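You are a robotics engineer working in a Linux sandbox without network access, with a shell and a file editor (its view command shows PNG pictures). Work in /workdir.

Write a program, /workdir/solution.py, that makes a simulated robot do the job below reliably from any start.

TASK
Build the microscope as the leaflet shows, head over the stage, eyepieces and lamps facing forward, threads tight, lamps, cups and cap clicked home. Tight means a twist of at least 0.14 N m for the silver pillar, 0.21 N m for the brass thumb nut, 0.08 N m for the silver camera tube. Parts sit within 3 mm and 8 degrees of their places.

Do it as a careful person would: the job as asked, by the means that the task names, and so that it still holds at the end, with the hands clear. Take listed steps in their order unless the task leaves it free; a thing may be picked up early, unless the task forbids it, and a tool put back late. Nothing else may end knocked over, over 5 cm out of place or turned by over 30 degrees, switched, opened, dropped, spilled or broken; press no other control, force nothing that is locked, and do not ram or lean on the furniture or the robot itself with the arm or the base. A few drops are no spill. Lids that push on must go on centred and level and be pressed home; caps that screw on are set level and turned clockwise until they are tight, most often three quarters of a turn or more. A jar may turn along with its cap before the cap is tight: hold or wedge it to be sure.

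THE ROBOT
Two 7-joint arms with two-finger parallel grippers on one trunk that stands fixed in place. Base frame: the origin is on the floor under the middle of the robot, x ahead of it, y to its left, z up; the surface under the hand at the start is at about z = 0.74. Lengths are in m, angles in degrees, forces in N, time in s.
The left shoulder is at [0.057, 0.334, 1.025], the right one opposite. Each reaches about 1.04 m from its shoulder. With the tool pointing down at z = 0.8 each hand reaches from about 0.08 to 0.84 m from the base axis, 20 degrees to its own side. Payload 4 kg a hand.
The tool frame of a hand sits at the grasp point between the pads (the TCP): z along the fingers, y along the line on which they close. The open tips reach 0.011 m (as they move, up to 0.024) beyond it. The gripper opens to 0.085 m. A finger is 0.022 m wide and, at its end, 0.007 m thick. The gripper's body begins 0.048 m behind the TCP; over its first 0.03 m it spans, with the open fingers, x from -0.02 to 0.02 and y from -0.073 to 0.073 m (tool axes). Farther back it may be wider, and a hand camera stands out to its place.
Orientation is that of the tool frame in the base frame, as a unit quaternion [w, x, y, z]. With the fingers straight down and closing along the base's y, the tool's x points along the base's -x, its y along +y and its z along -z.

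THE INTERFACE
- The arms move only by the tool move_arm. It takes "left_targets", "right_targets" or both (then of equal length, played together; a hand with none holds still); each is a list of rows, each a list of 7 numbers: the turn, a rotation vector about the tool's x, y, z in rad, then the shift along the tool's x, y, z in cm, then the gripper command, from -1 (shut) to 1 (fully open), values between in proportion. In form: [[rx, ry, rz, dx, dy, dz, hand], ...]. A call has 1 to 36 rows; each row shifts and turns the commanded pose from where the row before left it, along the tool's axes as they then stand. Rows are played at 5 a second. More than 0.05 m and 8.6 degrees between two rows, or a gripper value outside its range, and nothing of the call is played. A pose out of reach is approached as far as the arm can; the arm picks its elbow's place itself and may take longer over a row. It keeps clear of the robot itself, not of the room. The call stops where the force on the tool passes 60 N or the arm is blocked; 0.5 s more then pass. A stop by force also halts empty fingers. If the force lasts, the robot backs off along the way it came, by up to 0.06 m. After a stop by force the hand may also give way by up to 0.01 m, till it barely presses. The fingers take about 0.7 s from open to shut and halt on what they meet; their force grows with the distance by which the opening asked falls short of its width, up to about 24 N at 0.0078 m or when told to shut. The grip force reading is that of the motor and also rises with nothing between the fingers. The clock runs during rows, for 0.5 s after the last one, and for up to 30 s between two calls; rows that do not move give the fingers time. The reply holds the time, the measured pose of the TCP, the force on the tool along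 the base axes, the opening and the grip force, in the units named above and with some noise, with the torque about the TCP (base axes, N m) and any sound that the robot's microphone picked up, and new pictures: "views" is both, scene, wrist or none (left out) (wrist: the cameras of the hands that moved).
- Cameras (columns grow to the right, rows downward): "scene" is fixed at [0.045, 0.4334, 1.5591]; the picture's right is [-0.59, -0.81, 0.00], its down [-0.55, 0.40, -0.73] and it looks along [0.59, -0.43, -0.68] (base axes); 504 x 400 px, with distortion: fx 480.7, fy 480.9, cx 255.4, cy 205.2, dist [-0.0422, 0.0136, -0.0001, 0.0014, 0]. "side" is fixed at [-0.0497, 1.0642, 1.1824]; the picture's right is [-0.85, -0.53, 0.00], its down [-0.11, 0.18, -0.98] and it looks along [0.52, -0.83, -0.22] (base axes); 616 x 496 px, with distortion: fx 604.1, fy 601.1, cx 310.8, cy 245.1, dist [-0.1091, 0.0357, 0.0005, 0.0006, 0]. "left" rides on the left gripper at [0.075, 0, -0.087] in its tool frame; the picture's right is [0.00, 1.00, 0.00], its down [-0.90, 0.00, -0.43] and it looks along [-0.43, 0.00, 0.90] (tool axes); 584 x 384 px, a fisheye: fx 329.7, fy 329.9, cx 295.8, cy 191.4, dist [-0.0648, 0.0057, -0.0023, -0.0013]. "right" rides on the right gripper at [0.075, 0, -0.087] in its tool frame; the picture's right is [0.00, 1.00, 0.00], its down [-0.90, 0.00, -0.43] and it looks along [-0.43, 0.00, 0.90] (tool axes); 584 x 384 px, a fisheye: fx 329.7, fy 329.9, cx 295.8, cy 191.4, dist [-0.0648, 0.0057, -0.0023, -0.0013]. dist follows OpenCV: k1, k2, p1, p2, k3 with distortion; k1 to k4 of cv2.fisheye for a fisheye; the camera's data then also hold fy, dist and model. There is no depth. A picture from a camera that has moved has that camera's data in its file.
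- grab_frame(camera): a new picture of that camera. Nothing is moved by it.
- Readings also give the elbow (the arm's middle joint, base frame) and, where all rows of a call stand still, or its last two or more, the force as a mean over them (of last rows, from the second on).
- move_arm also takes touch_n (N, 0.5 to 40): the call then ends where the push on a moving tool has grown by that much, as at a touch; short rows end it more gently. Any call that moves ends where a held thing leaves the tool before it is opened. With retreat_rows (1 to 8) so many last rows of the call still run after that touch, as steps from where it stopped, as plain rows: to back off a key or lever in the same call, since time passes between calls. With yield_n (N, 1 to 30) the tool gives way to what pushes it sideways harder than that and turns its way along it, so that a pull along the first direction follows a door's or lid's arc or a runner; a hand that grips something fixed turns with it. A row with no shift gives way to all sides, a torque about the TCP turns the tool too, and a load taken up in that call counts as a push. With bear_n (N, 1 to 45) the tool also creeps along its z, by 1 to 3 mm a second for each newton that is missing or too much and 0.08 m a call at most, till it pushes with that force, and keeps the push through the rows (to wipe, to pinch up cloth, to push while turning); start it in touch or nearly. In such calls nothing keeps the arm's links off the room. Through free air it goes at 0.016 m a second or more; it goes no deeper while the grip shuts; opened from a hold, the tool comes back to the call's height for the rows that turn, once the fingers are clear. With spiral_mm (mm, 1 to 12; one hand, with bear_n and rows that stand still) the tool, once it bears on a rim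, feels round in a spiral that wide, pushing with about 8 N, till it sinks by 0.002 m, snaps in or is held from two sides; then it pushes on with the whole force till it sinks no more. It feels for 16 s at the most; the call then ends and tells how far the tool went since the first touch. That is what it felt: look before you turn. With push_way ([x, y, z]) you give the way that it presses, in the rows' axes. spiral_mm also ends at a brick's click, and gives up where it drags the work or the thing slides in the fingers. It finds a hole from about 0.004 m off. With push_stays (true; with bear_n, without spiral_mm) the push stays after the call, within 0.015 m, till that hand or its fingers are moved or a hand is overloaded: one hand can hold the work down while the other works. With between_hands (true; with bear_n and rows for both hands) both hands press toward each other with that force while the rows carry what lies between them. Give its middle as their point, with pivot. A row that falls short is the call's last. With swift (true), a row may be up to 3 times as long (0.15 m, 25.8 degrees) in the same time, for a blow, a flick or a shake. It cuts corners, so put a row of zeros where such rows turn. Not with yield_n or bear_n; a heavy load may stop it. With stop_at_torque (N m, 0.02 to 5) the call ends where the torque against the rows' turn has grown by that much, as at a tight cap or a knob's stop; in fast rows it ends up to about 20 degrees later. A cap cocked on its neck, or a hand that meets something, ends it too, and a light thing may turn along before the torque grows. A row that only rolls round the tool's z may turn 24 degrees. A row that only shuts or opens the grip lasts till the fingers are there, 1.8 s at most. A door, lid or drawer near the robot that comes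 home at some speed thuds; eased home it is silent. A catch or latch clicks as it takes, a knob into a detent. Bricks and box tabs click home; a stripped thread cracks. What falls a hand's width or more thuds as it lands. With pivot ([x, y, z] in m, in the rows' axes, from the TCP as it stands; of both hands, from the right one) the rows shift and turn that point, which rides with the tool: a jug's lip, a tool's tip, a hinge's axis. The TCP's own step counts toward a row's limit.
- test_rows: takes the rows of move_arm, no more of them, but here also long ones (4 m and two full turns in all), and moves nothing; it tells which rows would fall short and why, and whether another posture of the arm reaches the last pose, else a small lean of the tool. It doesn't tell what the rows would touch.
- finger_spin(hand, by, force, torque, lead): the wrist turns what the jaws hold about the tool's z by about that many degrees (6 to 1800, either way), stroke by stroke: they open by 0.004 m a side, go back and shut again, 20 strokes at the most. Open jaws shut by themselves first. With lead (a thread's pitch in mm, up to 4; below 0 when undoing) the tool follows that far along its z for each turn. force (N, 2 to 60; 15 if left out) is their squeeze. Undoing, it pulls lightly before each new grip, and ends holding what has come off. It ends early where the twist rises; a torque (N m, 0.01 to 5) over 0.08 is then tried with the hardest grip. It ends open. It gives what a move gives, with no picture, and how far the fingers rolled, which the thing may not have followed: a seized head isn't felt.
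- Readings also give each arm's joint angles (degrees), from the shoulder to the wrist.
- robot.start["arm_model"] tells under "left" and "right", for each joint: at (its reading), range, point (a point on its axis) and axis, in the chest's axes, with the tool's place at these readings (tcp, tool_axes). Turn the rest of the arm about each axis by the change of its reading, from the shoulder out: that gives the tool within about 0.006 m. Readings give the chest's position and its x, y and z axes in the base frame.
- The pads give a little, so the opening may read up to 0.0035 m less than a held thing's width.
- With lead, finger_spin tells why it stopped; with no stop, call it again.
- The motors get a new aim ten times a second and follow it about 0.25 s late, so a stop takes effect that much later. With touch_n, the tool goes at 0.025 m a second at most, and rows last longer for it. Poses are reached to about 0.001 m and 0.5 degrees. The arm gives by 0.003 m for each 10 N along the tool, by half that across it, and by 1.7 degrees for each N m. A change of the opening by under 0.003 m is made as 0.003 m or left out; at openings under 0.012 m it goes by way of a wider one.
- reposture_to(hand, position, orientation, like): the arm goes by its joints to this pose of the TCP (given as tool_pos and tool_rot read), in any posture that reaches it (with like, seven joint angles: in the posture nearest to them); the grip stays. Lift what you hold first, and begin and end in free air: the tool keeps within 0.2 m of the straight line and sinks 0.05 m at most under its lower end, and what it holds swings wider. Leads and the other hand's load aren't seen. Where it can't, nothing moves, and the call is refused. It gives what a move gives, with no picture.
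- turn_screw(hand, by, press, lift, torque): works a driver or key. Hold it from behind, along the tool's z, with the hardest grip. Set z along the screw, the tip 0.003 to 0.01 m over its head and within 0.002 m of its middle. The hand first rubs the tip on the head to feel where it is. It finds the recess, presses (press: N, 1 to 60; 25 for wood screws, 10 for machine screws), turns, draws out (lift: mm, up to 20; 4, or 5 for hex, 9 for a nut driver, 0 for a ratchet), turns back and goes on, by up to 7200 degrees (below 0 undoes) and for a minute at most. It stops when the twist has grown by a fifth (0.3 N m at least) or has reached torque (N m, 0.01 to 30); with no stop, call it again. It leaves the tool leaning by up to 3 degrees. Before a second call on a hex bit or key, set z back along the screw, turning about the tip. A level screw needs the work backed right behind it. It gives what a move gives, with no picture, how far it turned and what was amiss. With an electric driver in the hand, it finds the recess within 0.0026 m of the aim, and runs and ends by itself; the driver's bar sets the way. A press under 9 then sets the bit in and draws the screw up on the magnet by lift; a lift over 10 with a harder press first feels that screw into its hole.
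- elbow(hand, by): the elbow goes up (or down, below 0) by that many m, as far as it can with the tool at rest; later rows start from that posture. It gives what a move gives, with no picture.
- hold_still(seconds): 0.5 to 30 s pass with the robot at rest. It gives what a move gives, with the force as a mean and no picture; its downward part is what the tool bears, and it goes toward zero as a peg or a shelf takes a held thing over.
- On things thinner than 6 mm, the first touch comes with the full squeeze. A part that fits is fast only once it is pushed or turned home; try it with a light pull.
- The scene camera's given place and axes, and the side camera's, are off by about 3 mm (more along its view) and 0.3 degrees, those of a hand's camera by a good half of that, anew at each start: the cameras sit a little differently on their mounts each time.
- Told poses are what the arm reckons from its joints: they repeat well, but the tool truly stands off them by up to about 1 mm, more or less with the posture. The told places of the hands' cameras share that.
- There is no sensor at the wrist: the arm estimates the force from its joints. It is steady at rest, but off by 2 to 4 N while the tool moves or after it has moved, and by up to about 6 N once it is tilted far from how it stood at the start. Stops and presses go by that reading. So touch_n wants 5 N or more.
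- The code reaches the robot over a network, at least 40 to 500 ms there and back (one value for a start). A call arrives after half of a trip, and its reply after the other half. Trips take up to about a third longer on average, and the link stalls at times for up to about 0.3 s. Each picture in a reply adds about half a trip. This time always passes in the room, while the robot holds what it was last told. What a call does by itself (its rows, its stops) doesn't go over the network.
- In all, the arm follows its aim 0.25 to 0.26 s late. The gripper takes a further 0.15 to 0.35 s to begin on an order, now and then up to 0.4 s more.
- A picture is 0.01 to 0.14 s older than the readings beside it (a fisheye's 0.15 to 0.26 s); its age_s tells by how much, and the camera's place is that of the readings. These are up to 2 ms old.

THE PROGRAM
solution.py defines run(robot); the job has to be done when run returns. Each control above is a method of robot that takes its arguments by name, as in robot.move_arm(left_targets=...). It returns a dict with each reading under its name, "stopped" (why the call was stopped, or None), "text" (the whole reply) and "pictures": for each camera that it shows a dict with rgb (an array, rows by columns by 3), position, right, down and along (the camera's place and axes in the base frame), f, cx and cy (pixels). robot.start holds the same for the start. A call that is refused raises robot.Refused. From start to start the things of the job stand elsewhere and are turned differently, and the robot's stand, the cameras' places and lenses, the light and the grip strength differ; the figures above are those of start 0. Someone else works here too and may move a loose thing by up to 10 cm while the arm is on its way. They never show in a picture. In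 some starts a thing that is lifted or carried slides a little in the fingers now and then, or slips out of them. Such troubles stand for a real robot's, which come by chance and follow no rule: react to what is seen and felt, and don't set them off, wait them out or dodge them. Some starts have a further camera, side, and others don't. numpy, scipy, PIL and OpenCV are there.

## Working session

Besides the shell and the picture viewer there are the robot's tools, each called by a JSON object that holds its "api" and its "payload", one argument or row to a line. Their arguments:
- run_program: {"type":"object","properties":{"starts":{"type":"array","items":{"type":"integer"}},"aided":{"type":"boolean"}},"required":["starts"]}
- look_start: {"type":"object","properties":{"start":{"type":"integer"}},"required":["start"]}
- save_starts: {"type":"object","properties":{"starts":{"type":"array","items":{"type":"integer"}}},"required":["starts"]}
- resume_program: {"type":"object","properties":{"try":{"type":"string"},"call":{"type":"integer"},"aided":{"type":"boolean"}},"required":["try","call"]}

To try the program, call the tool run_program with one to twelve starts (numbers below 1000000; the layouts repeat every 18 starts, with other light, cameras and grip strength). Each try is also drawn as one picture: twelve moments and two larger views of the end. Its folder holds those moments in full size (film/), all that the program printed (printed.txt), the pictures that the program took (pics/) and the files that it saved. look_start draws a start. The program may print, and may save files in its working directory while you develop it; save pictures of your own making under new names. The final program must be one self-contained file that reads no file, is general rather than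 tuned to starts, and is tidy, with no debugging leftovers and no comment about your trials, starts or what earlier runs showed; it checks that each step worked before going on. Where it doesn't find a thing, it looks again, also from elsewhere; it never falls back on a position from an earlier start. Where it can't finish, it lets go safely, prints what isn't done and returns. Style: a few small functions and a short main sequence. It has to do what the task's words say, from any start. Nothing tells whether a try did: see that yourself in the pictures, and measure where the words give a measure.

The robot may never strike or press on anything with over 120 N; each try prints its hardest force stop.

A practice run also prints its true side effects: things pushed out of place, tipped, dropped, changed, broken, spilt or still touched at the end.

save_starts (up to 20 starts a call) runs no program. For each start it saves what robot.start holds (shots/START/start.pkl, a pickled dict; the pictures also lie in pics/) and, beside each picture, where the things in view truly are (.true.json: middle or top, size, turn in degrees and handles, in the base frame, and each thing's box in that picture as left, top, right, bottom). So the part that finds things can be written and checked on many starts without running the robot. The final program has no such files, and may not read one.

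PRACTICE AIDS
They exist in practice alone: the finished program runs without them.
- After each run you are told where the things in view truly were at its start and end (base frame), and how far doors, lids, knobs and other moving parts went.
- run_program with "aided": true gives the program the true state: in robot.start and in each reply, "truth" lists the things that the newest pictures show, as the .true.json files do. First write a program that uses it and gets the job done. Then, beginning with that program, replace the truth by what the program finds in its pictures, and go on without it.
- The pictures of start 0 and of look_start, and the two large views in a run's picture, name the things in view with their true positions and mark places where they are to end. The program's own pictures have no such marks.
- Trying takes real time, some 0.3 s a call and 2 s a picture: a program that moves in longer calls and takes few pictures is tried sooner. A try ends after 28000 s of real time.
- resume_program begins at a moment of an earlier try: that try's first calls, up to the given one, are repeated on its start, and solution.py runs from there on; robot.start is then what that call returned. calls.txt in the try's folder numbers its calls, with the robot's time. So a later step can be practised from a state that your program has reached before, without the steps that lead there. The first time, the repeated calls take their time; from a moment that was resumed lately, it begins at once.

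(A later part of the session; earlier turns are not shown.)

```bash
cd /workdir && cat src/e_plan.py src/f_find.py
```

```text
# ---------------------------------------------------------------- the bench

class Bench:
    """The robot, the room and the parts, as they are believed to stand."""

    def __init__(self, robot):
        self.robot, self.parts, self.wall = robot, [], -0.54
        self.arms = [Arm(robot, side) for side in ("right", "left")]

    def all(self, kind):
        return [part for part in self.parts if part.kind == kind]

    def one(self, kind):
        return self.all(kind)[0]

    def riding(self, bearer):
        return [part for part in self.parts if part.rides_on(bearer)]

    def other(self, arm):
        return self.arms[arm is self.arms[0]]

    def scene(self, without=()):
        return TABLE_TOP + [solid for part in self.parts if part not in without for solid in part.scene()]

    def obstacles(self, arm, without=()):
        """All that an arm has to keep clear of; the other arm is at rest unless it steadies something."""
        room = [Box(UNKNOWN, (-400, 1200), (self.wall / MM, -1500), (0, 2000)),
                Box(UNKNOWN, (1020, 1200), (-1000, 1200), (0, 2000)),
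                Box(UNKNOWN, (-200, 170), (-220, 220), (0, 1150)), Box(UNKNOWN, (-200, 130), (-120, 120), (0, 1600))]
        other = self.other(arm)
        return self.scene([*without, *self.riding(arm)]) + placed(room, np.eye(4)) + other.body(not other.steadies)

    def look(self, arm):
        shot = self.robot.grab_frame(camera=arm.side)["pictures"][arm.side]
        dbg_look(self, arm, shot)  # DBG
        return Picture(shot, arm, placed(hand_shape(arm.width), arm.T) + self.other(arm).body())


# ---------------------------------------------------------------- grips

BACK = 0.05  # a hand comes to a grip, and leaves it, along its own axis over this length
ALL_ROUND = range(0, 360, 15)


@dataclass
class Grip:
    """The tool's pose in a part's frame, the part's width there, and how unwelcome the grip is."""
    T: np.ndarray
    width: float
    cost: float

    @property
    def opening(self):
        return min(self.width + 0.012, OPEN)


def pinch(point, width, beyond, tilts, turns=(0,), cost=0.0):
    """Grips round a point of a part, with the finger tips so many mm beyond it."""
    depth = at(z=beyond - finger_reach(width * MM) / MM)
    return [Grip(at(*point, turn, tilt) @ DOWN @ depth, width * MM, cost + (tilt / 60) ** 2 + 0.3 * (tilt < 0))
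            for tilt in tilts for turn in turns]


def nip(floor, width, tilts):
    """Grips on a flat part, with the lowest corner of the fingers `floor` mm over its underside."""
    return [Grip(at(z=floor + 5 * np.sin(np.radians(tilt)), pitch=tilt) @ DOWN
                 @ at(6 * np.sign(tilt), 0, -finger_reach(width * MM) / MM), width * MM, tilt / 15)
            for tilt in tilts]


ANY_TILT = (-45, -30, -15, 0, 15, 30, 45, 60, 75, 90)
GRIPS = {
    "base": nip(24, 42, (0, 15, 30)),
    "plate": nip(1.2, 58, (0, 10, 20)),
    "clip": pinch((0, 0, 18.5), 12.8, 9.5, (0, 15, 30, 45), ALL_ROUND),
    "pillar": pinch((0, 0, 128), 25, 13.5, ANY_TILT),
    "lamp": pinch((0, 0, 16.5), 22, 9, (45, 60, 70), ALL_ROUND)
    + pinch((17, 0, 80), 17.6, 15, (-30, -15, 0, 15, 30), (0, 180), cost=4),
    "sleeve": pinch((0, 0, 80), 34, 12, ANY_TILT),
    "ring": nip(-2, 40, (0, 10, 20, 30)),
    "focus arm": pinch((52, 0, 25), 70, 14, ANY_TILT, (0, 180)),
    "washer": nip(-2.5, 34, (0, 10, 20, 30)),
    "nut": nip(2.5, 31.4, (0, 15, 30, 45)),
    "cap": nip(2.5, 15.8, (0, 15, 30, 45)),
    "head": pinch((0, 0, 104), 56, 11.5, (-5, 0, 5), (90, 270))
    + [grip for s in BOTH for grip in pinch((0, 18 * s, 97), 56, 13, (75, 82), (90 * s,), cost=2)]
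    + pinch((0, 0, 62), 62, 12, (75,), ALL_ROUND, cost=3) + pinch((0, 0, 66), 62, 12, (82, 90), ALL_ROUND, cost=3),
    "tube": pinch((0, 0, 36), 29, 12, ANY_TILT),
    "camera": pinch((0, 0, 39), 43.6, 11, ANY_TILT),
    "eyepiece": pinch((0, 0, 39), 28.8, 10, ANY_TILT),
    "cup": nip(3, 36, (0, 15, 30, 45, 55)),
}
HEAD_HOLDS = [grip for s in BOTH for grip in pinch((0, 34 * s, 100), 56, 13, (75, 90), (90 * s,))
              + pinch((0, 34 * s, 100), 56, 13, (-75, -90), (-90 * s,))]
ROUND = {"plate", "pillar", "sleeve", "ring", "washer", "nut", "cap", "tube", "camera", "eyepiece", "cup"}


def alike(kind, T):
    """The poses in which a part fills the same space as at T."""
    return np.array([T @ pose(yaw=turn) for turn in (ALL_ROUND if kind in ROUND else [0])])


@functools.cache
def hand_patches(width_mm):
    """The surface of the hand, less the ends of the fingers, which may come close to things."""
    solids = hand_shape(width_mm * MM)
    points = np.vstack([skin(solids[:1] + solids[6:], 0.008), skin(solids[1:6], 0.018)])
    points[:, 2] = np.minimum(points[:, 2], finger_reach(width_mm * MM) - 0.004)
    return patches(points)


@functools.cache
def part_patches(kind):
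    return patches(skin(SHAPES[kind], 0.012))


def link_room(scene, joints):
    """How far the upper arm's end, the forearm and the wrist stay from the scene in each posture."""
    shares = np.linspace(0, 1, 6)[:, None]
    points = [joints[:, a, None] * (1 - shares) + joints[:, b, None] * shares for a, b in ((3, 5), (5, 6))]
    return clearance(scene, np.concatenate(points, 1), LINK)


def crowding(room, least, ample):
    """The cost of passing near things: nothing with ample room, forbidden with less than the least."""
    return np.where(room < least, np.inf, np.maximum(1 - room / ample, 0) ** 2)


def rate(arm, scene, stations, opening):
    """What it costs an arm to take its hand through each row of stations (rows x poses)."""
    cost = np.where((arm.span(stations) < SPAN).all(1), 0.0, np.inf)
    left = np.flatnonzero(cost == 0)
    if len(left):
        lead = arm.within_reach(glide(arm.rest, stations[left, 0], np.linspace(0.1, 0.9, 8)))
        _, joints, strain = (v[:, 8:] for v in arm.follow(arm.rest_joints, np.concatenate([lead, stations[left]], 1)))
        room = link_room(scene, joints.reshape(-1, 7, 3)).reshape(len(left), -1)
        cost[left] = np.where(strain.max(1) < 1, 3 * strain.max(1), np.inf) + 5 * crowding(room, 0.008, 0.03).max(1)
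        left = np.flatnonzero(np.isfinite(cost))
    if len(left):
        room = room_left(scene, stations[left].reshape(-1, 4, 4), hand_patches(round(opening / MM)))
        cost[left] += 0.3 * crowding(room, 0.002, 0.015).reshape(len(left), -1).sum(1)
    return cost


def rate_grips(arm, scene, grips, poses, lift):
    """The cost of each grip on a part at each of the poses, if the part is to come or go by the vector `lift`."""
    cost = np.full((len(grips), len(poses)), np.inf)
    for opening in {grip.opening for grip in grips}:
        rows = [k for k, grip in enumerate(grips) if grip.opening == opening]
        tools = np.concatenate([poses @ grips[k].T for k in rows])
        stations = np.stack([tools @ pose(z=-BACK), tools, shifted(tools, lift)], 1)
        cost[rows] = rate(arm, scene, stations, opening).reshape(len(rows), -1)
    return cost


def fitting(kind, grips):
    """The cost of each grip, with that of the fingers coming near the part's own edges."""
    part = placed(SHAPES[kind], np.eye(4))
    rooms = [room_left(part, np.array([grip.T @ pose(z=-back) for back in (0, 0.015, 0.03)]),
                       hand_patches(round(grip.opening / MM))).min() for grip in grips]
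    return np.array([grip.cost for grip in grips]) + 2 * crowding(np.array(rooms), 0.0, 0.006)


@dataclass(order=True)
class Plan:
    """Which arm takes a part by which grip, and the part's poses to go with it at the start and at the goal."""
    cost: float
    arm: Arm = field(compare=False)
    grip: Grip = field(compare=False)
    start: np.ndarray = field(compare=False)
    goal: np.ndarray = field(compare=False)


def plan_grip(bench, part, grips, goals=None, lift=0.0 * UP, arms=None, starts=None):
    """The best way to grip a part and, if goals are given, to bring it to one of them from `lift` away."""
    starts, own, plans = alike(part.kind, part.T) if starts is None else starts, fitting(part.kind, grips), []
    for arm in arms or [arm for arm in bench.arms if not arm.steadies]:
        scene = bench.obstacles(arm, [part])
        taking = rate_grips(arm, scene, grips, starts, (0.0 if goals is None else 0.025) * UP)
        good = np.flatnonzero(np.isfinite(own + taking.min(1)))
        if len(good):
            giving = np.zeros((len(good), 1)) if goals is None else rate_grips(arm, scene, [grips[k] for k in good], goals, lift)
            cost = own[good] + taking[good].min(1) + giving.min(1)
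            k = cost.argmin()
            goal = None if goals is None else goals[giving[k].argmin()]
            plans.append(Plan(cost[k], arm, grips[good[k]], starts[taking[good[k]].argmin()], goal))
    return min((plan for plan in plans if np.isfinite(plan.cost)), default=None)


# ---------------------------------------------------------------- ways through free air

def detours(arm, goal):
    """Lists of stops on the way to a goal, from the straight way to wide ones."""
    def over(T, z):
        return arm.within_reach(shifted(T, max(z - T[2, 3], 0) * UP))
    yield [goal]
    for z in (0.9, 0.96, 1.02, 1.08, 1.14):
        if z > min(arm.T[2, 3], goal[2, 3]):
            yield [over(arm.T, z), over(goal, z), goal]
    for z in (1.0, 1.12):
        for middle in (arm.rest, shifted(arm.rest, [-0.08, -0.5 * arm.shoulder[1], 0.06])):
            yield [over(arm.T, z), middle, over(goal, z), goal]
            yield [arm.within_reach(arm.T @ pose(z=-BACK)), middle, arm.within_reach(goal @ pose(z=-BACK)), goal]


def risk(arm, scene, sets, way):
    """By how much a way overtaxes the arm or comes too near to things; at most 1 for a good way."""
    poses = np.concatenate([arm.T[None], way])
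    _, joints, strain = (v[0] for v in arm.follow(arm.q, poses[None]))
    gone = np.r_[0, np.cumsum(gap(poses[1:], poses[:-1]))]
    worst = (strain / np.maximum(1, strain[0] * 1.2 - 5 * gone)).max()
    for room in (room_left(scene, poses, sets), link_room(scene, joints)[:, None]):
        wanted = np.minimum(room[0] - 0.002 + 0.2 * gone[:, None], room[-1] - 0.002 + 0.2 * (gone[-1] - gone)[:, None])
        worst = max(worst, 1 + (np.minimum(wanted, 0.025) - room).max() / 0.01)
    return worst


def find_way(bench, arm, goal):
    """The first good way to a goal, or else the least risky one, as its risk and its legs."""
    scene, sets, ways = bench.obstacles(arm), hand_patches(round(max(arm.width, arm.opening) / MM)), []
    for part in bench.riding(arm):
        sets = np.vstack([sets, apply(inv(arm.T) @ part.T, part_patches(part.kind))])
    for stops in detours(arm, goal):
        ends = list(zip([arm.T] + stops, stops))
        turning = np.argmax([norm(turn_of(inv(A) @ B)) for A, B in ends])
        for long_way in (False, True):
            legs = [steps(A, B, long_way=long_way and k == turning) for k, (A, B) in enumerate(ends)]
            legs = [arm.within_reach(leg) for leg, (A, B) in zip(legs, ends) if not np.allclose(A, B, atol=0.002)]
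            ways.append((risk(arm, scene, sets, np.concatenate(legs + [goal[None]])), legs))
            if ways[-1][0] <= 1:
                return ways[-1]
    return min(ways, key=lambda way: way[0])


def travel(bench, arm, goal):
    """Takes a hand, with what it holds, through free air to a pose; an idle other hand makes way first."""
    other = bench.other(arm)
    if goal is not arm.rest and not other.steadies and gap(other.T, other.rest) > 0.01:
        travel(bench, other, other.rest)
    danger, legs = find_way(bench, arm, goal)
    dbg(f"   way {arm.side[0]} risk {danger:.2f} legs {[len(leg) for leg in legs]}") if danger > 1 else 0  # DBG
    if danger > 2.5:
        raise Trouble(f"the {arm.side} arm finds no free way")
    for leg in legs:
        arm.sweep(leg)
    arm.go(goal)


# ---------------------------------------------------------------- finding the parts

KIT = ["head", "focus arm", "foot", "sleeve", "camera", "nut", "eyepiece", "eyepiece", "cup", "cup", "tube", "cap"]
BORNE = {"tray": ON_TRAY, "foot": [("pillar", at(z=8))]}
TABLE_AREA = np.array([[0.28, -0.7], [1.0, 0.66]])
SEEN = 0.15  # the least agreement with a close picture at which a part counts as being there


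def overview(bench):
    """Pictures of the whole table from both hands."""
    height, pictures = max([1.0] + [part.T[2, 3] + 0.18 for part in bench.parts if part.built_in]), []
    for arm in bench.arms:
        arm.opening, side = 0.0, np.sign(arm.shoulder[1])
        for x, y, tilt in ((0.45, 0.4, 0), (0.53, 0.4, 15), (0.7, 0.4, 25), (0.7, 0.13, 25), (0.53, 0.13, 15), (0.45, 0.13, 0)):
            travel(bench, arm, arm.within_reach(pose(x, side * y, height, 180, tilt) @ DOWN))
            pictures.append(bench.look(arm))
    return pictures


def close_look(bench, point, arms, turns=ALL_ROUND):
    """A picture of a point from near by."""
    aims = np.array([pose(*point, turn, tilt) @ DOWN @ pose(z=-back)
                     for back in (0.1, 0.16, 0.22) for tilt in (0, 20, 40) for turn in turns])
    costs = [rate(arm, bench.obstacles(arm), aims[:, None], 0.0) + 0.5 * (np.arange(len(aims)) // len(turns)) for arm in arms]
    which, k = np.unravel_index(np.argmin(costs), np.shape(costs))
    if np.isinf(costs[which][k]):
        return []
    arms[which].opening = 0.0
    travel(bench, arms[which], aims[k])
    return [bench.look(arms[which])]


def on_table(part, shift=5.0, turn=5.0):
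    """The freedom of a part that rests on the table."""
    return part, pose(*part.T[:3, 3]), freedom((shift, shift, 0), (0, 0, turn))


def best_of(bench, pictures, part, candidates):
    """Fits a part from each candidate pose and leaves it where it agrees best; returns that agreement."""
    group, results = bench.riding(part), []
    around, outline = bench.scene(group), part_patches(part.kind).reshape(-1, 3)
    for T in candidates:
        part.put(T, None)
        near = sorted((p for p in pictures if p.shows(apply(T, outline)).mean() > 0.12), key=lambda p: norm(p.eye - T[:3, 3]))
        results.append((fit(near[:4], group, around, [on_table(part)], reaches=(10, 5)) if near else 0.0, part.T))
    agreement, T = max(results, key=lambda result: result[0])
    part.put(T, None)
    dbg(f"   {part.kind} {T[:2, 3].round(3)} {yaw_of(T):.0f}", np.round(sorted(r[0] for r in results)[::-1][:3], 2))  # DBG
    return agreement


def spot(bench, pictures, kind):
    """Finds a part of the kit, with what it bears, and adds it to the bench; returns the pictures without it."""
    part = Part(kind, pose(0.6, 0, TABLE))
    group = [part] + [Part(name, part.T @ place, part) for name, place in BORNE.get(kind, [])]
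    bench.parts += group
    if kind == "leaflet":
        best_of(bench, pictures, part, search(pictures, group, (0.78, -0.35), (0.93, 0.35), [0], count=10))
        candidates = [part.T @ pose(y=y) for y in np.arange(-0.3, 0.3, 0.02)]
    else:
        candidates = search(pictures, group, *TABLE_AREA, [0] if kind in ROUND | {"foot"} else ALL_ROUND)
    part.sure = best_of(bench, pictures, part, candidates)
    return [picture.blanked([solid for member in group for solid in member.scene()]) for picture in pictures]


def calibrate(bench, pictures, reaches):
    """Fits all that is known, and the way the cameras sit on the hands, to the pictures."""
    parts = [part for part in bench.parts if part.kind != "leaflet"]
    free = [on_table(part, 3, 2) for part in parts if part.parent is None]
    agreement = fit(pictures, parts, bench.scene(parts), free, bench.arms, reaches)
    dbg(f"calibrate {agreement:.2f}", *[dbg_off(np.eye(4), arm.mount) + ' ;' for arm in bench.arms])  # DBG


def survey(bench):
    """Finds the parts of the kit and the leaflet, and calibrates the cameras on them."""
    pictures = overview(bench)
    unexplained = spot(bench, spot(bench, pictures, "base"), "tray")
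    calibrate(bench, pictures, (12, 6, 3))
    for kind in KIT + ["leaflet"]:
        unexplained = spot(bench, unexplained, kind)
    bench.wall = min([bench.wall] + [part.T[1, 3] - 0.13 for part in bench.parts])
    for arm in bench.arms[::-1]:
        for turns in (range(75, 135, 15), range(240, 300, 15)):
            pictures += close_look(bench, apply(bench.one("base").T, [0, 0, 0.022]), [arm], turns)
    calibrate(bench, pictures, (7, 3))


def sight(bench, pictures, part):
    """Fits a part, and all that it stands on, to new pictures; returns how well it agrees with them."""
    root = next(other for other in bench.parts if other.parent is None and part.rides_on(other))
    group = bench.riding(root)
    swivels = [(other, other.T, freedom((0, 0, 0), (0, 0, 3))) for other in group[1:] if other.kind not in ROUND]
    before = part.T  # DBG
    whole = fit(pictures, group, bench.scene(group), [on_table(root, 4, 3)] + swivels, reaches=(12, 6, 3))
    between = part.T  # DBG
    play = freedom((0.3, 0.3, 2), (0, 0, 3)) if part.built_in and part is not root else freedom((1, 1, 0), (0, 0, 2))
    agreement = fit(pictures, [part], bench.scene([part]), [(part, part.T, play)])
    dbg(f"   sight[{len(DBG['looks']) - 1}] {part.kind} {whole:.2f} {agreement:.2f} :", dbg_off(before, between), ':', dbg_off(between, part.T))  # DBG
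    return agreement


def find_again(bench, part):
    """Looks for a part that is not where it was, first near that place and then all over the table."""
    dbg("find_again", part.kind)  # DBG
    if part.parent is not None and part.parent.kind in BORNE:
        part = part.parent
    last, turns = part.T, [0] if part.kind in ROUND | {"foot"} else ALL_ROUND
    pictures = []
    for area in (last[:2, 3] + [[-0.13], [0.13]], TABLE_AREA):
        if area is TABLE_AREA:
            pictures += overview(bench)
        else:
            for turns_ in (range(90, 180, 15), range(195, 285, 15)):
                pictures += close_look(bench, last[:3, 3] + 0.08 * UP, [arm for arm in bench.arms if not arm.steadies], turns_)
        part.put(pose(*last[:2, 3], TABLE), None)
        group = bench.riding(part)
        unexplained = [picture.blanked(bench.scene(group)[1:]) for picture in pictures]
        if best_of(bench, unexplained, part, search(unexplained, group, *area, turns)) > 0.4:
            return
    raise Trouble(f"the {part.kind} is nowhere to be seen")
```

```bash
cd /workdir && cat src/g_job.py src/0_dbg.py dev.py lg.sh vw.py build.sh t19.py
```

```text
# ---------------------------------------------------------------- handling a part

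def ease(arm, T, force=7.0, length=0.002):
    """Goes slowly toward a pose until something is touched; returns how far from it the hand ends."""
    arm.play(steps(arm.T, T, length), touch_n=force)
    return gap(arm.T, T)


def shove(arm, T):
    """Moves something that resists toward a pose of the hand, and then stops pushing."""
    arm.play([*steps(arm.T, T, 0.005), T])
    arm.play([arm.T @ inv(T) @ arm.T])


def reach_for(bench, part, planner):
    """Brings an open hand before a part and makes sure that the part is there; returns the plan for it."""
    for _ in range(4):
        plan = planner()
        if plan is None:
            return None
        arm, pictures = plan.arm, []
        part.put(plan.start, part.parent)
        arm.opening = plan.grip.opening
        dbg(f"  plan {part.kind} {arm.side} cost {plan.cost:.1f} tilt {angle(-plan.grip.T[:3, 2], UP):.0f} z {(plan.start @ plan.grip.T)[:3, 2].round(2)} x {(plan.start @ plan.grip.T)[:3, 0].round(2)}")  # DBG
        for back in (2 * BACK, BACK):
            travel(bench, arm, arm.within_reach(part.T @ plan.grip.T @ pose(z=-back)))
            pictures.append(bench.look(arm))
            if sight(bench, pictures, part) < SEEN:
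                find_again(bench, part)
                break
            if gap(part.T, plan.start) > 0.012:
                break
        else:
            return plan
    raise Trouble(f"the {part.kind} does not stay where it is seen")


def close_in(arm, tool):
    """Brings the open fingers round a part."""
    arm.go(tool @ pose(z=-BACK), 0.01)
    if ease(arm, tool, length=0.004) > 0.0025:
        raise Trouble(f"the {arm.side} hand met something on its way in")
    arm.go(tool, exact=True)


def grasp(plan, part):
    close_in(plan.arm, part.T @ plan.grip.T)
    plan.arm.set_opening(0.0)
    dbg(f"   grasp w {plan.arm.width / MM:.1f} of {plan.grip.width / MM:.1f} F {plan.arm.force}")  # DBG
    if not -0.007 < plan.arm.width - plan.grip.width < 0.003:
        raise Trouble(f"the fingers did not close on the {part.kind} as they should")


def release(arm):
    """Opens the fingers and draws the hand back."""
    arm.steadies = None
    arm.set_opening(min(arm.width + 0.016, OPEN) if arm.opening == 0 else arm.opening)
    arm.go(arm.T @ pose(z=-BACK), 0.012)


def pick_up(plan, part):
    grasp(plan, part)
    part.put(plan.arm.T @ inv(plan.grip.T), plan.arm)
    plan.arm.go(shifted(plan.arm.T, 0.025 * UP), 0.005)


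def fit_in_hand(bench, picture, part):
    """Follows a part that has slid in the fingers."""
    arm, before = part.parent, part.place
    agreement = fit([picture], [part], bench.scene([part]), [(part, arm.T, freedom((2, 0.3, 2), (0.5, 3, 0.5)))], reaches=(12, 6, 3))
    dbg(f"   in hand[{len(DBG['looks']) - 1}] {agreement:.2f}", dbg_off(np.eye(4), part.place @ inv(before)), f"w {arm.width / MM:.1f}")  # DBG
    if gap(part.place, before) < 0.0015:
        part.place = before


def free_spots(bench, part, turns, keep_clear=()):
    """Upright poses for a part on the table in front of the robot, with room all round."""
    scene = bench.scene(bench.riding(part))[1:] + list(keep_clear)
    facing = yaw_of(bench.one("base").T)
    spots = flat_poses(np.array(list(itertools.product(np.arange(0.36, 0.7, 0.03), np.arange(-0.39, 0.4, 0.03), facing + np.array(turns)))))
    sets = part_patches(part.kind)
    points = sets.reshape(-1, 3) @ spots[:, :3, :3].swapaxes(1, 2) + spots[:, None, :3, 3]
    room = clearance(scene, points, enough=0.08)
    order = np.argsort(norm(spots[:, :2, 3] - [0.48, np.clip(part.T[1, 3], -0.2, 0.2)]) - 4 * room)
    return np.concatenate([alike(part.kind, T)[::2] for T in spots[order[:6 * len(turns)]]])


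def set_down(bench, arm, part, T):
    travel(bench, arm, shifted(T, 0.025 * UP) @ inv(part.place))
    ease(arm, shifted(T, -0.003 * UP) @ inv(part.place), 5.0)
    part.put(T, None)
    release(arm)
    sight(bench, [bench.look(arm)], part)


def set_aside(bench, part, keep_clear=()):
    """Moves a part to a free spot, where it is out of the way and easy to take."""
    def planner(turns):
        return plan_grip(bench, part, GRIPS[part.kind], free_spots(bench, part, turns, keep_clear), 0.025 * UP)

    dbg("set aside", part.kind)  # DBG
    plan = reach_for(bench, part, lambda: planner([0]) or planner(range(45, 360, 45)))
    if plan is None:
        raise Trouble(f"no hand can take the {part.kind} where it is")
    pick_up(plan, part)
    set_down(bench, plan.arm, part, plan.goal)


# ---------------------------------------------------------------- the steps of the leaflet

@dataclass
class Seat:
    """Where a part belongs on its bearer, and how it gets there; lengths in mm."""
    kind: str
    bearer: str
    place: np.ndarray
    depth: float  # over this length it slides in or on
    above: float = 0.0  # it is let go this high: to drop the rest, or to stand on the start of its thread
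    drops: bool = False
    clicks: bool = False
    lead: float = 0.0
    twist: float = 0.0  # N m, with a margin over what counts as tight
    steady: bool = False  # the other hand holds the head meanwhile
    part: Part = None

    def pose(self, bench):
        return bench.one(self.bearer).T @ self.place


def leaflet():
    """The leaflet's steps, in their order."""
    return [
        Seat("plate", "base", at(40, 0, 22), 2),
        *[Seat("clip", "base", at(-8, 20 * s, 22), 13) for s in BOTH],
        Seat("pillar", "base", at(-75, 0, 30), 13, above=6, lead=1.5, twist=0.3),
        *[Seat("lamp", "base", at(0, 66 * s, 22), 10, clicks=True) for s in BOTH],
        Seat("sleeve", "base", at(-75, 0, 30), 178),
        Seat("ring", "base", at(-75, 0, 125), 83, above=18, drops=True),
        Seat("focus arm", "base", at(-75, 0, 129), 79),
        Seat("washer", "base", at(-75, 0, 179), 29, above=4.5, drops=True),
        Seat("nut", "base", at(-75, 0, 181.5), 27, above=7.5, lead=1.25, twist=0.33),
        Seat("cap", "base", at(-75, 0, 199), 9, clicks=True),
        Seat("head", "focus arm", at(115, 0, -28), 50),
        Seat("tube", "head", at(-11, 0, 118), 9, above=3.8, lead=1.0, twist=0.2, steady=True),
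        Seat("camera", "head", at(-11, 0, 146.5), 20, steady=True),
        *[Seat("eyepiece", "head", mouth @ at(z=-20), 20, steady=True) for mouth in EYE_TUBES],
        *[Seat("cup", "head", mouth @ at(z=24), 6, clicks=True, steady=True) for mouth in EYE_TUBES],
    ]


def workable(bench, B):
    """Whether the hands reach the top of the microscope if its base stands at B."""
    right, over_pillar = bench.arms[0], B @ at(-75, 0, 275) @ DOWN
    leaning = pose(*over_pillar[:3, 3], 180 + np.degrees(np.arctan2(*(over_pillar[:3, 3] - right.shoulder)[1::-1])), 14) @ DOWN
    by_right = np.array([leaning, B @ at(29, 0, 300) @ DOWN, *[B @ at(100, 32 * s, 300) @ DOWN for s in BOTH]])
    return (right.span(by_right) < SPAN).all() and min(arm.span(over_pillar) for arm in bench.arms) < SPAN


def draw_near(bench):
    """Slides the base along itself toward the robot until the hands reach the top of the microscope."""
    base = bench.one("base")
    for _ in range(3):
        way = -np.sign(base.T[0, 0]) * base.T[:3, 0]
        far = next((d for d in np.arange(0, 0.25, 0.005) if workable(bench, shifted(base.T, d * way))), 0)
        dbg(f"draw near {far:.3f} from", base.T[:2, 3].round(3), f"{yaw_of(base.T):.1f}")  # DBG
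        if far == 0:
            return
        track = [shifted(base.T, d * way) for d in np.linspace(0, far + 0.012, 3)]
        swept = [solid for T in track for solid in placed(SHAPES["base"][:1], T)]
        for part in bench.parts:
            if part.parent is None and part.kind in KIT and clearance(swept[1:], apply(part.T, part_patches(part.kind))).min() < 0.012:
                set_aside(bench, part, swept)
        boss = [Grip(at(-75, yaw=turn) @ grip.T, grip.width, grip.cost) for grip in GRIPS["base"] for turn in ALL_ROUND]
        plan = reach_for(bench, base, lambda: plan_grip(bench, base, boss, shifted(base.T, (far + 0.012) * way)[None]))
        grasp(plan, base)
        shove(plan.arm, shifted(plan.arm.T, (far + 0.012) * way))
        base.put(plan.arm.T @ inv(plan.grip.T), None)
        release(plan.arm)
        picture = bench.look(plan.arm)
        best_of(bench, [picture], base, [pose(*base.T[:2, 3], TABLE, yaw_of(base.T)) @ at(-75, yaw=turn) @ at(75) for turn in (-6, -3, 0, 3, 6)])


def lower(arm, tool, seat):
    """Lowers a held part onto its seat, feeling for the way in if it stands on a rim; tool(h) is the hand's pose."""
    axis, heard = unit(tool(1)[:3, 3] - tool(0)[:3, 3]), arm.clicks
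    arm.go(tool(seat.depth + 3), 0.01, exact=True)
    for attempt in range(3):
        ease(arm, shifted(arm.T, axis * ((tool(seat.above - 3 * (not seat.drops))[:3, 3] - arm.T[:3, 3]) @ axis)), 6.0)
        short = (arm.T[:3, 3] - tool(seat.above)[:3, 3]) @ axis
        dbg(f"   short {short / MM:.1f} F {arm.force}", dbg_off(tool(seat.above), arm.T))  # DBG
        if short < (0.0035 if seat.clicks else 0.002):
            break
        if attempt == 2:
            raise Trouble(f"the {seat.kind} does not go on")
        arm.play([arm.T] * 5, bear_n=8, spiral_mm=4, push_way=[float(v) for v in -axis @ arm.T[:3, :3]])
    for force in (10, 15, 20, 26):
        if seat.clicks and arm.clicks == heard:
            ease(arm, shifted(arm.T, -0.012 * axis), force, 0.001)
            dbg(f"   press {force} F {arm.force}", dbg_off(tool(0), arm.T))  # DBG
    if seat.clicks and arm.clicks == heard:
        raise Trouble(f"the {seat.kind} does not click")


def put_on(bench, seat, part):
    """Takes a part, brings it over its seat and lets it down there."""
    def planner():
        T = seat.pose(bench) @ at(z=seat.above, yaw=10 * (seat.kind == "focus arm"))
        return plan_grip(bench, part, GRIPS[part.kind], alike(part.kind, T), (seat.depth - seat.above + 12) * MM * T[:3, 2])

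    def tool(height):
        return seat.pose(bench) @ at(z=height, yaw=turn) @ inv(part.place)

    plan = reach_for(bench, part, planner)
    if plan is None:
        set_aside(bench, part)
        plan = reach_for(bench, part, planner)
    if plan is None:
        raise Trouble(f"no hand can bring the {part.kind} to its place")
    arm, bearer, turn = plan.arm, bench.one(seat.bearer), yaw_of(inv(seat.pose(bench)) @ plan.goal)
    pick_up(plan, part)
    travel(bench, arm, tool(seat.depth + 12))
    picture = bench.look(arm)
    fit_in_hand(bench, picture, part)
    sight(bench, [picture], bearer)
    lower(arm, tool, seat)
    part.put(seat.pose(bench) @ at(z=seat.above * (not seat.drops), yaw=turn), bearer)
    part.built_in, seat.part = True, part
    release(arm)
    sight(bench, [bench.look(arm)], part)
    dbg("  seated", dbg_off(seat.pose(bench), part.T))  # DBG


def steady(bench, arm):
    """Has an arm take hold of the head, bring it exactly over the stage, and keep it there."""
    head = bench.one("head")
    if not arm.steadies:
        plan = reach_for(bench, head, lambda: plan_grip(bench, head, HEAD_HOLDS, arms=[arm]))
        if plan is None:
            raise Trouble(f"the {arm.side} hand cannot hold the head")
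        grasp(plan, head)
        arm.steadies = head
        by = inv(head.T) @ bench.one("base").T @ at(40, 0, 101)
        dbg("   steady", dbg_off(np.eye(4), by))  # DBG
        arm.go(head.T @ shifted(by, [0, 0, -by[2, 3]]) @ inv(head.T) @ arm.T, 0.002)
        head.parent.place, head.place = at(-75, 0, 129), at(115, 0, -28)


def tighten(bench, seat):
    """Screws a part down from above until a second try turns it no further."""
    part = seat.part
    upright = [grip for grip in GRIPS[part.kind] if grip.T[2, 2] < -0.999]
    plan = reach_for(bench, part, lambda: plan_grip(bench, part, upright))
    if plan is None:
        raise Trouble(f"no hand reaches the {part.kind} from above")
    arm, rolled = plan.arm, 0
    close_in(arm, part.T @ plan.grip.T)
    while rolled < 360 * (seat.above / seat.lead + 3):
        reply = arm.call("finger_spin", hand=arm.side, by=720, force=30, torque=seat.twist, lead=seat.lead)
        dbg("   spin", {k: v for k, v in reply.items() if not k.startswith(("left", "right", "chest", "text", "pict", "truth"))}, f"z {arm.T[2, 3] / MM:.1f}")  # DBG
        now = float(re.search(r"fingers rolled: *(-?[\d.]+)", reply["text"])[1])
        rolled += max(now, 90)
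        if now < 12 and "torque asked" in reply["text"]:
            break
    else:
        raise Trouble(f"the {part.kind} does not get tight")
    part.put(seat.pose(bench), part.parent)
    arm.opening = arm.width
    release(arm)
    sight(bench, [bench.look(arm)], part)
    dbg("  tight", dbg_off(seat.pose(bench), part.T))  # DBG


def build_in(bench, seat):
    dbg("STEP", seat.kind)  # DBG
    if seat.steady and not seat.lead:
        steady(bench, bench.arms[1])
    part = next(part for part in bench.all(seat.kind) if not part.built_in)
    put_on(bench, seat, part)
    if seat.lead:
        if seat.steady:
            steady(bench, bench.arms[1])
        tighten(bench, seat)


def withdraw(bench):
    for arm in bench.arms:
        if arm.steadies:
            release(arm)
            sight(bench, [bench.look(arm)], bench.one("head"))
            dbg("head", dbg_off(bench.one("base").T @ at(40, 0, 101), bench.one("head").T))  # DBG
        travel(bench, arm, arm.rest)


def run(robot):
    bench = Bench(robot)
    try:
        survey(bench)
        bench.one("base").built_in = True
        draw_near(bench)
        for seat in leaflet():
            build_in(bench, seat)
        withdraw(bench)
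    except Exception:  # DBG
        dbg(traceback.format_exc()); print(traceback.format_exc()[-300:])  # DBG
    dbg_save()  # DBG
import pickle, time, traceback
DBG = dict(clock=0, looks=[], truth=None)
def dbg(*a):
    with open('log.txt', 'a') as f: print(f"{DBG['clock']:.0f}", *a, file=f)
def dbg_reply(arm, r):
    DBG['clock'] = r['clock']; DBG['last'] = r
    extra = [l[:110] for l in r['text'].split('\n') if not l.startswith(('left_', 'right_', 'clock', 'chest', 'strokes', 'fingers rolled')) and 'joints allow' not in l and 'changed by as much' not in l and l.strip()]
    if extra: dbg('   !', arm.side[0], *extra)
def dbg_look(bench, arm, shot):
    other = bench.other(arm)
    DBG['looks'].append(dict(clock=DBG['clock'], side=arm.side, T=arm.T, q=arm.q, width=arm.width, mount=arm.mount, oT=other.T, oq=other.q, owidth=other.width, shot={k: v for k, v in shot.items() if k != 'rgb'},
        parts=[(p.kind, p.T, bench.parts.index(p.parent) if p.parent in bench.parts else getattr(p.parent, 'side', None), p.built_in) for p in bench.parts]))
def dbg_save(): pickle.dump(DBG['looks'], open('looks.pkl', 'wb'))
def dbg_off(A, B):
    D = inv(A) @ B
    return ' '.join(f'{v:.1f}' for v in D[:3, 3] / MM) + ' | ' + ' '.join(f'{v:.1f}' for v in np.degrees(turn_of(D)))
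import pickle,time,types,glob,sys,geo
exec(''.join(open(f).read() for f in sorted(glob.glob('/workdir/src/[0a-z]_*.py'))))
def dbg(*a): print(*a)
np.set_printoptions(precision=2,suppress=True,linewidth=220)
NAMES={'microscope base':'base','black stage plate':'plate','stage clip':'clip','blue spacer sleeve':'sleeve','red thrust ring':'ring','focus arm':'focus arm','steel washer':'washer','microscope head':'head','green eyepiece camera':'camera','eyepiece':'eyepiece','spot lamp':'lamp','silver pillar':'pillar','brass thumb nut':'nut'}
STARTS=[0,1,2,3,5,6,7,8,10,12,14,16]
def truth_parts(truth):
    out=[]
    for t in truth:
        k=NAMES.get(t['name'])
        if k in (None,'plate','clip','washer','lamp'): continue
        T=pose(*t['centre'][:2],TABLE,t['yaw']-90)
        if k=='ring':
            tray=Part('tray',T); out+=[tray]+[Part(n,T@p,tray) for n,p in ON_TRAY]
        elif k=='pillar': foot=Part('foot',T); out+=[foot,Part(k,T@at(z=8),foot)]
        else: out.append(Part(k,T@at({'focus arm':-64.5,'head':-8}.get(k,0))))
    return out
def dataset(st,use_tool=False):
    log=pickle.load(open(f'/workdir/runs/019_start{st}/log.pkl','rb')); R=types.SimpleNamespace(start=geo.start(st))
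    arms={s:Arm(R,s) for s in ('left','right')}; pics=[]
    for l in log:
        A=arms[l['side']]; O=arms['left' if l['side']=='right' else 'right']
        A.T,A.q=l['T'],l['q']; O.T,O.q=O.rest,O.rest_joints
        p=Picture(l['pic'],A,placed(hand_shape(OPEN),A.T)+O.body()); p.raw=l['pic']['rgb']
        if use_tool: p.told=A.T@LENS_PLACE
        pics.append(p)
    import json
    truth=json.load(open(f'/workdir/shots/{st}/pics/000_scene.true.json'))['things']
    for l in log:
        for t in l['truth']:
            if not any(t['name']==u['name'] and norm(np.subtract(t['centre'],u['centre']))<0.005 for u in truth): truth.append(t)
    return arms,pics,truth_parts(truth)
def overlay(p,parts,around=None,k=2,crop=None,raw=None):
    im=np.nan_to_num(p.rgb,nan=0) if raw is None else raw
    im=cv2.resize((255*(im/255.)**0.7).astype(np.uint8)[:,:,::-1],None,fx=k,fy=k,interpolation=cv2.INTER_CUBIC)
    scene=(around or TABLE_TOP)+[s for q in parts for s in q.scene()]
    for q in parts:
        e=Edges(p,q,scene,3); o,m=e.match(np.zeros(len(e.points)),0.8)
        for uv,mm in zip(p.project(e.points),m):
            u,v=np.round((uv+.5)*k-.5).astype(int); cv2.circle(im,(int(u),int(v)),1 if k>2 else 0,(0,255,0) if mm>0.5 else (0,255,255) if mm>0.2 else (0,0,255),-1)
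    if crop is not None:
        c,r=crop; u,v=np.round(p.project(np.array([c]))[0]*k).astype(int); r=int(r*k); im=cv2.copyMakeBorder(im,r,r,r,r,0); u=np.clip(u,0,584*k); v=np.clip(v,0,384*k); im=im[v:v+2*r,u:u+2*r]
    return im
def sheet(ims,cols,out='v/a.png'):
    ims=list(ims)
    while len(ims)%cols: ims.append(ims[0]*0)
    cv2.imwrite(out,np.vstack([np.hstack(ims[i:i+cols]) for i in range(0,len(ims),cols)]))
class Fake: Refused=KeyError
def looks_of(run,st):
    d=f'/workdir/runs/{run:03d}_start{st}'; L=pickle.load(open(d+'/looks.pkl','rb'))
    fs=[f for f in sorted(glob.glob(d+'/pics/*.png'),key=lambda f:int(f.split('/')[-1].split('_')[0])) if '/000_' not in f]
    assert len(fs)==len(L),(len(fs),len(L))
    for l,f in zip(L,fs): l['file']=f
    return L
def bench_of(st,l):
    R=Fake(); R.start=geo.start(st%18); b=Bench(R); arms={a.side:a for a in b.arms}
    A=arms[l['side']]; O=b.other(A); A.T,A.q,A.width,A.mount=l['T'],l['q'],l['width'],l['mount']; O.T,O.q,O.width=l['oT'],l['oq'],l['owidth']
    b.parts=[Part(k,T) for k,T,_,_ in l['parts']]
    for p,(k,T,par,built) in zip(b.parts,l['parts']):
        p.built_in=built
        if par is not None: p.put(T,arms[par] if isinstance(par,str) else b.parts[par])
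    for p,(k,T,par,built) in zip(b.parts,l['parts']): p.put(T,p.parent)
    b.wall=min([b.wall]+[p.T[1,3]-0.13 for p in b.parts])
    return b,A
def picture_of(b,l):
    A=[a for a in b.arms if a.side==l['side']][0]; O=b.other(A); keep=(A.T,A.q,A.width,O.T,O.q,O.width)
    A.T,A.q,A.width=l['T'],l['q'],l['width']; O.T,O.q,O.width=l['oT'],l['oq'],l['owidth']
    raw=cv2.imread(l['file'])[:,:,::-1].copy()
    p=Picture(dict(l['shot'],rgb=raw),A,placed(hand_shape(A.width),A.T)+O.body()); p.raw=raw
    A.T,A.q,A.width,O.T,O.q,O.width=keep
    return p
#!/bin/bash
# lg.sh RUN START [from-regex]
f=/workdir/runs/$(printf %03d $1)_start$2/log.txt
grep -v -E '^\s+(File|~|\^)|Traceback' $f | sed -n "/${3:-draw near}/,\$p" | sed 's/  */ /g; s/\[ /[/g; s/ \]/]/g; s/-0\.0 /0 /g; s/ 0\.0/ 0/g' | cut -c1-170
from dev import *
# vw.py run:start:look:kind[:n] ... ; crops round a part with model edges
def crop(spec,r=100,k=2,only=False):
    run,st,i,kind,*n=spec.split(':'); L=looks_of(int(run),int(st)); l=L[int(i)]; b,A=bench_of(int(st),l); p=picture_of(b,l)
    cands=b.all(kind.replace('_',' ')); part=min(cands,key=lambda q:gap(q.T,A.T))
    c=apply(part.T,part_patches(part.kind).reshape(-1,3).mean(0))
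    im=overlay(p,[part],around=b.scene([part]),k=k,crop=(c,r),raw=p.raw); cv2.putText(im,spec,(4,14),0,0.5,(0,255,255),1); return im
if __name__=='__main__':
    a=[x for x in sys.argv[1:] if ':' in x]; o=[int(x) for x in sys.argv[1:] if ':' not in x]; r,k,c=o+[70,3,4][len(o):]
    sheet([crop(s,r,k) for s in a],min(c,len(a)))
#!/bin/bash
# build.sh [final]
cd /workdir
if [ "$1" = final ]; then cat src/[a-z]_*.py | grep -v '# DBG' > solution.py; else cat src/0_dbg.py src/[a-z]_*.py > solution.py; fi
python3 -c "import ast;ast.parse(open('/workdir/solution.py').read())" && wc -l solution.py
from dev import *
def explain(b,arm,goal):
    scene, sets = b.obstacles(arm), hand_patches(round(max(arm.width, arm.opening) / MM))
    for part in b.riding(arm): sets = np.vstack([sets, apply(inv(arm.T) @ part.T, part_patches(part.kind))])
    for stops in detours(arm, goal):
        ends = list(zip([arm.T] + stops, stops)); turning = np.argmax([norm(turn_of(inv(A) @ B)) for A, B in ends])
        for lw in (False, True):
            legs = [steps(A, B, long_way=lw and k == turning) for k, (A, B) in enumerate(ends)]
            legs = [arm.within_reach(leg) for leg, (A, B) in zip(legs, ends) if not np.allclose(A, B, atol=0.002)]
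            way=np.concatenate(legs+[goal[None]]); poses=np.concatenate([arm.T[None], way]); q,j,s=(v[0] for v in arm.follow(arm.q,poses[None])); k=s.argmax()
            print([len(l) for l in legs],lw,'risk %.2f strain %.2f at %d'%(risk(arm,scene,sets,way),s.max(),k),np.degrees(q[k]).round(),'hand %.0f link %.0f'%(room_left(scene,poses,sets).min()*1e3,link_room(scene,j).min()*1e3))
if __name__=='__main__':
    L=looks_of(20,0); b,A=bench_of(0,L[-1]); A.opening=0; print(A.side,np.degrees(A.q),A.T[:3,3]); explain(b,A,A.rest)
    R=Fake(); R.start=geo.start(8); b=Bench(R); A=b.arms[1]; print(np.degrees(A.q),A.T[:3,3]); explain(b,A,A.rest)
```

```bash
cd /workdir; ls runs/022_start8 runs/022_start8/film; cat runs/022_start8/log.txt | head -40; grep -n "" runs/022_start8/calls.txt | sed -n 55,110p | cut -c1-140
```

```text
runs/022_start8:
calls.txt
film
film.png
log.txt
looks.pkl
pics
printed.txt
solution.py

runs/022_start8/film:
00_0s.png
01_23s.png
02_59s.png
03_114s.png
04_146s.png
05_185s.png
06_256s.png
07_320s.png
08_496s.png
09_612s.png
10_844s.png
11_947s.png
64    base [ 0.555 -0.112] -171 [0.81 0.29 0.11]
64    tray [ 0.663 -0.365] -180 [0.66 0.18 0.13]
64 calibrate 0.64 0.0 1.2 -1.3 | -0.0 -0.0 0.0 ; 0.0 0.4 -0.2 | -0.1 0.0 0.1 ;
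64    head [0.522 0.175] -20 [0.51 0.16 0.15]
64    focus arm [0.577 0.056] -1 [0.7  0.22 0.12]
64    foot [0.785 0.064] -0 [0.62 0.13 0.1 ]
64    sleeve [0.714 0.283] -0 [0.69 0.68 0.16]
64    camera [ 0.561 -0.45 ] -0 [0.7  0.2  0.15]
64    nut [ 0.759 -0.152] -0 [0.57 0.25 0.13]
64    eyepiece [ 0.653 -0.523] -0 [0.66 0.59 0.28]
64    eyepiece [ 0.812 -0.346] 0 [0.59 0.28 0.22]
64    cup [ 0.465 -0.516] 0 [0.6  0.59 0.19]
64    cup [ 0.846 -0.469] 0 [0.59 0.19 0.17]
64    tube [0.782 0.149] 0 [0.51 0.39 0.26]
64    cap [ 0.55  -0.354] 0 [0.81 0.28 0.28]
64    leaflet [ 0.845 -0.278] -0 [0.49 0.4  0.35]
64    leaflet [ 0.845 -0.16 ] 0 [0.58 0.52 0.51]
126    ! r right hand out of reach, approached as far as the arm can: row 1
130    ! r right hand out of reach, approached as far as the arm can: row 1
132 calibrate 0.60 0.1 0.2 -1.4 | 0.0 -0.0 0.0 ; 0.4 -1.3 0.2 | -0.1 0.1 0.1 ;
132 draw near 0.000 from [ 0.555 -0.113] -171.3
132 STEP plate
132   plan plate right cost 0.8 tilt 0 z [-0.  0. -1.] x [ 0.87 -0.5  -0.  ]
144    sight[16] plate 0.57 0.46 : -0.3 -0.0 0.0 | 0.0 0.0 0.0 : 0.0 -0.0 0.0 | 0.0 0.0 0.0
147    sight[17] plate 0.56 0.46 : 0.2 0.2 0.0 | 0.0 0.0 0.0 : -0.0 -0.0 -0.0 | 0.0 0.0 0.0
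158    grasp w 57.5 of 58.0 F [1.  0.9 0.5]
172    in hand[18] 0.49 -0.8 0.1 0.5 | -0.2 0.9 -0.0 w 57.5
172    sight[18] base 0.76 0.76 : -0.3 0.2 0.0 | 0.0 0.0 -0.0 : 0.0 0.0 0.0 | 0.0 0.0 0.0
178    short 0.8 F [ 0.9 -0.6  1.2] 0.1 0.3 -0.8 | 0.0 -0.3 -0.3
181    sight[19] plate 0.67 0.40 : -0.3 0.1 0.0 | 0.0 0.0 0.0 : 0.1 0.2 0.4 | 0.0 0.0 -0.0
181   seated -0.2 -0.1 0.4 | 0.0 0.0 135.0
181 STEP clip
181   plan clip right cost 0.6 tilt 15 z [ 0.26 -0.   -0.97] x [ 0.97 -0.01  0.26]
190    sight[20] clip 0.61 0.45 : -0.4 0.0 -0.0 | 0.0 0.0 0.1 : 0.0 -0.0 -0.0 | 0.0 0.0 0.0
194    sight[21] clip 0.59 0.47 : 0.2 -0.0 -0.0 | 0.0 0.0 0.3 : 0.4 -0.1 0.0 | 0.0 0.0 0.1
204    grasp w 12.9 of 12.8 F [ 0.6 -0.4  1. ]
213    in hand[22] 0.27 0.4 -0.0 -0.3 | -0.0 -0.6 0.0 w 12.9
213    sight[22] base 0.77 0.79 : 0.4 0.4 0.0 | 0.0 0.0 0.0 : -0.0 0.0 0.0 | 0.0 0.0 -0.0
220    short -0.1 F [ 0.4 -0.4  3.9] -0.1 0.3 0.0 | -0.1 0.2 0.1
224    sight[23] clip 0.67 0.58 : -0.3 -0.0 0.0 | 0.0 0.0 0.2 : -0.1 0.1 0.3 | 0.0 0.0 -0.2
55:55 110.5 s move_arm
56:56 112.9 s move_arm
57:57 114.1 s move_arm
58:58 116.1 s move_arm
59:59 117.8 s move_arm
60:60 119.0 s move_arm
61:61 119.2 s grab_frame
62:62 122.0 s move_arm
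63:63 124.6 s move_arm
64:64 126.2 s elbow
65:65 128.8 s move_arm
66:66 130.4 s elbow
67:67 131.6 s move_arm
68:68 131.8 s grab_frame
69:69 138.1 s move_arm
70:70 140.4 s move_arm
71:71 142.6 s move_arm
72:72 143.8 s move_arm
73:73 144.1 s grab_frame
74:74 145.8 s move_arm
75:75 146.9 s move_arm
76:76 147.2 s grab_frame
77:77 148.8 s move_arm
78:78 152.1 s move_arm
79:79 153.3 s move_arm
80:80 154.4 s move_arm
81:81 155.6 s move_arm
82:82 157.7 s move_arm
83:83 159.9 s move_arm
84:84 161.7 s move_arm
85:85 164.4 s move_arm
86:86 167.0 s move_arm
87:87 169.6 s move_arm
88:88 171.2 s move_arm
89:89 172.4 s move_arm
90:90 172.6 s grab_frame
91:91 174.0 s move_arm
92:92 175.2 s move_arm
93:93 176.3 s move_arm
94:94 178.0 s move_arm
95:95 179.3 s move_arm
96:96 181.3 s move_arm
97:97 181.5 s grab_frame
98:98 184.7 s move_arm
99:99 187.0 s move_arm
100:100 189.3 s move_arm
101:101 190.5 s move_arm
102:102 190.8 s grab_frame
103:103 192.6 s move_arm
104:104 193.7 s move_arm
105:105 193.9 s grab_frame
106:106 195.7 s move_arm
107:107 199.1 s move_arm
108:108 200.2 s move_arm
109:109 201.4 s move_arm
110:110 202.6 s move_arm
```

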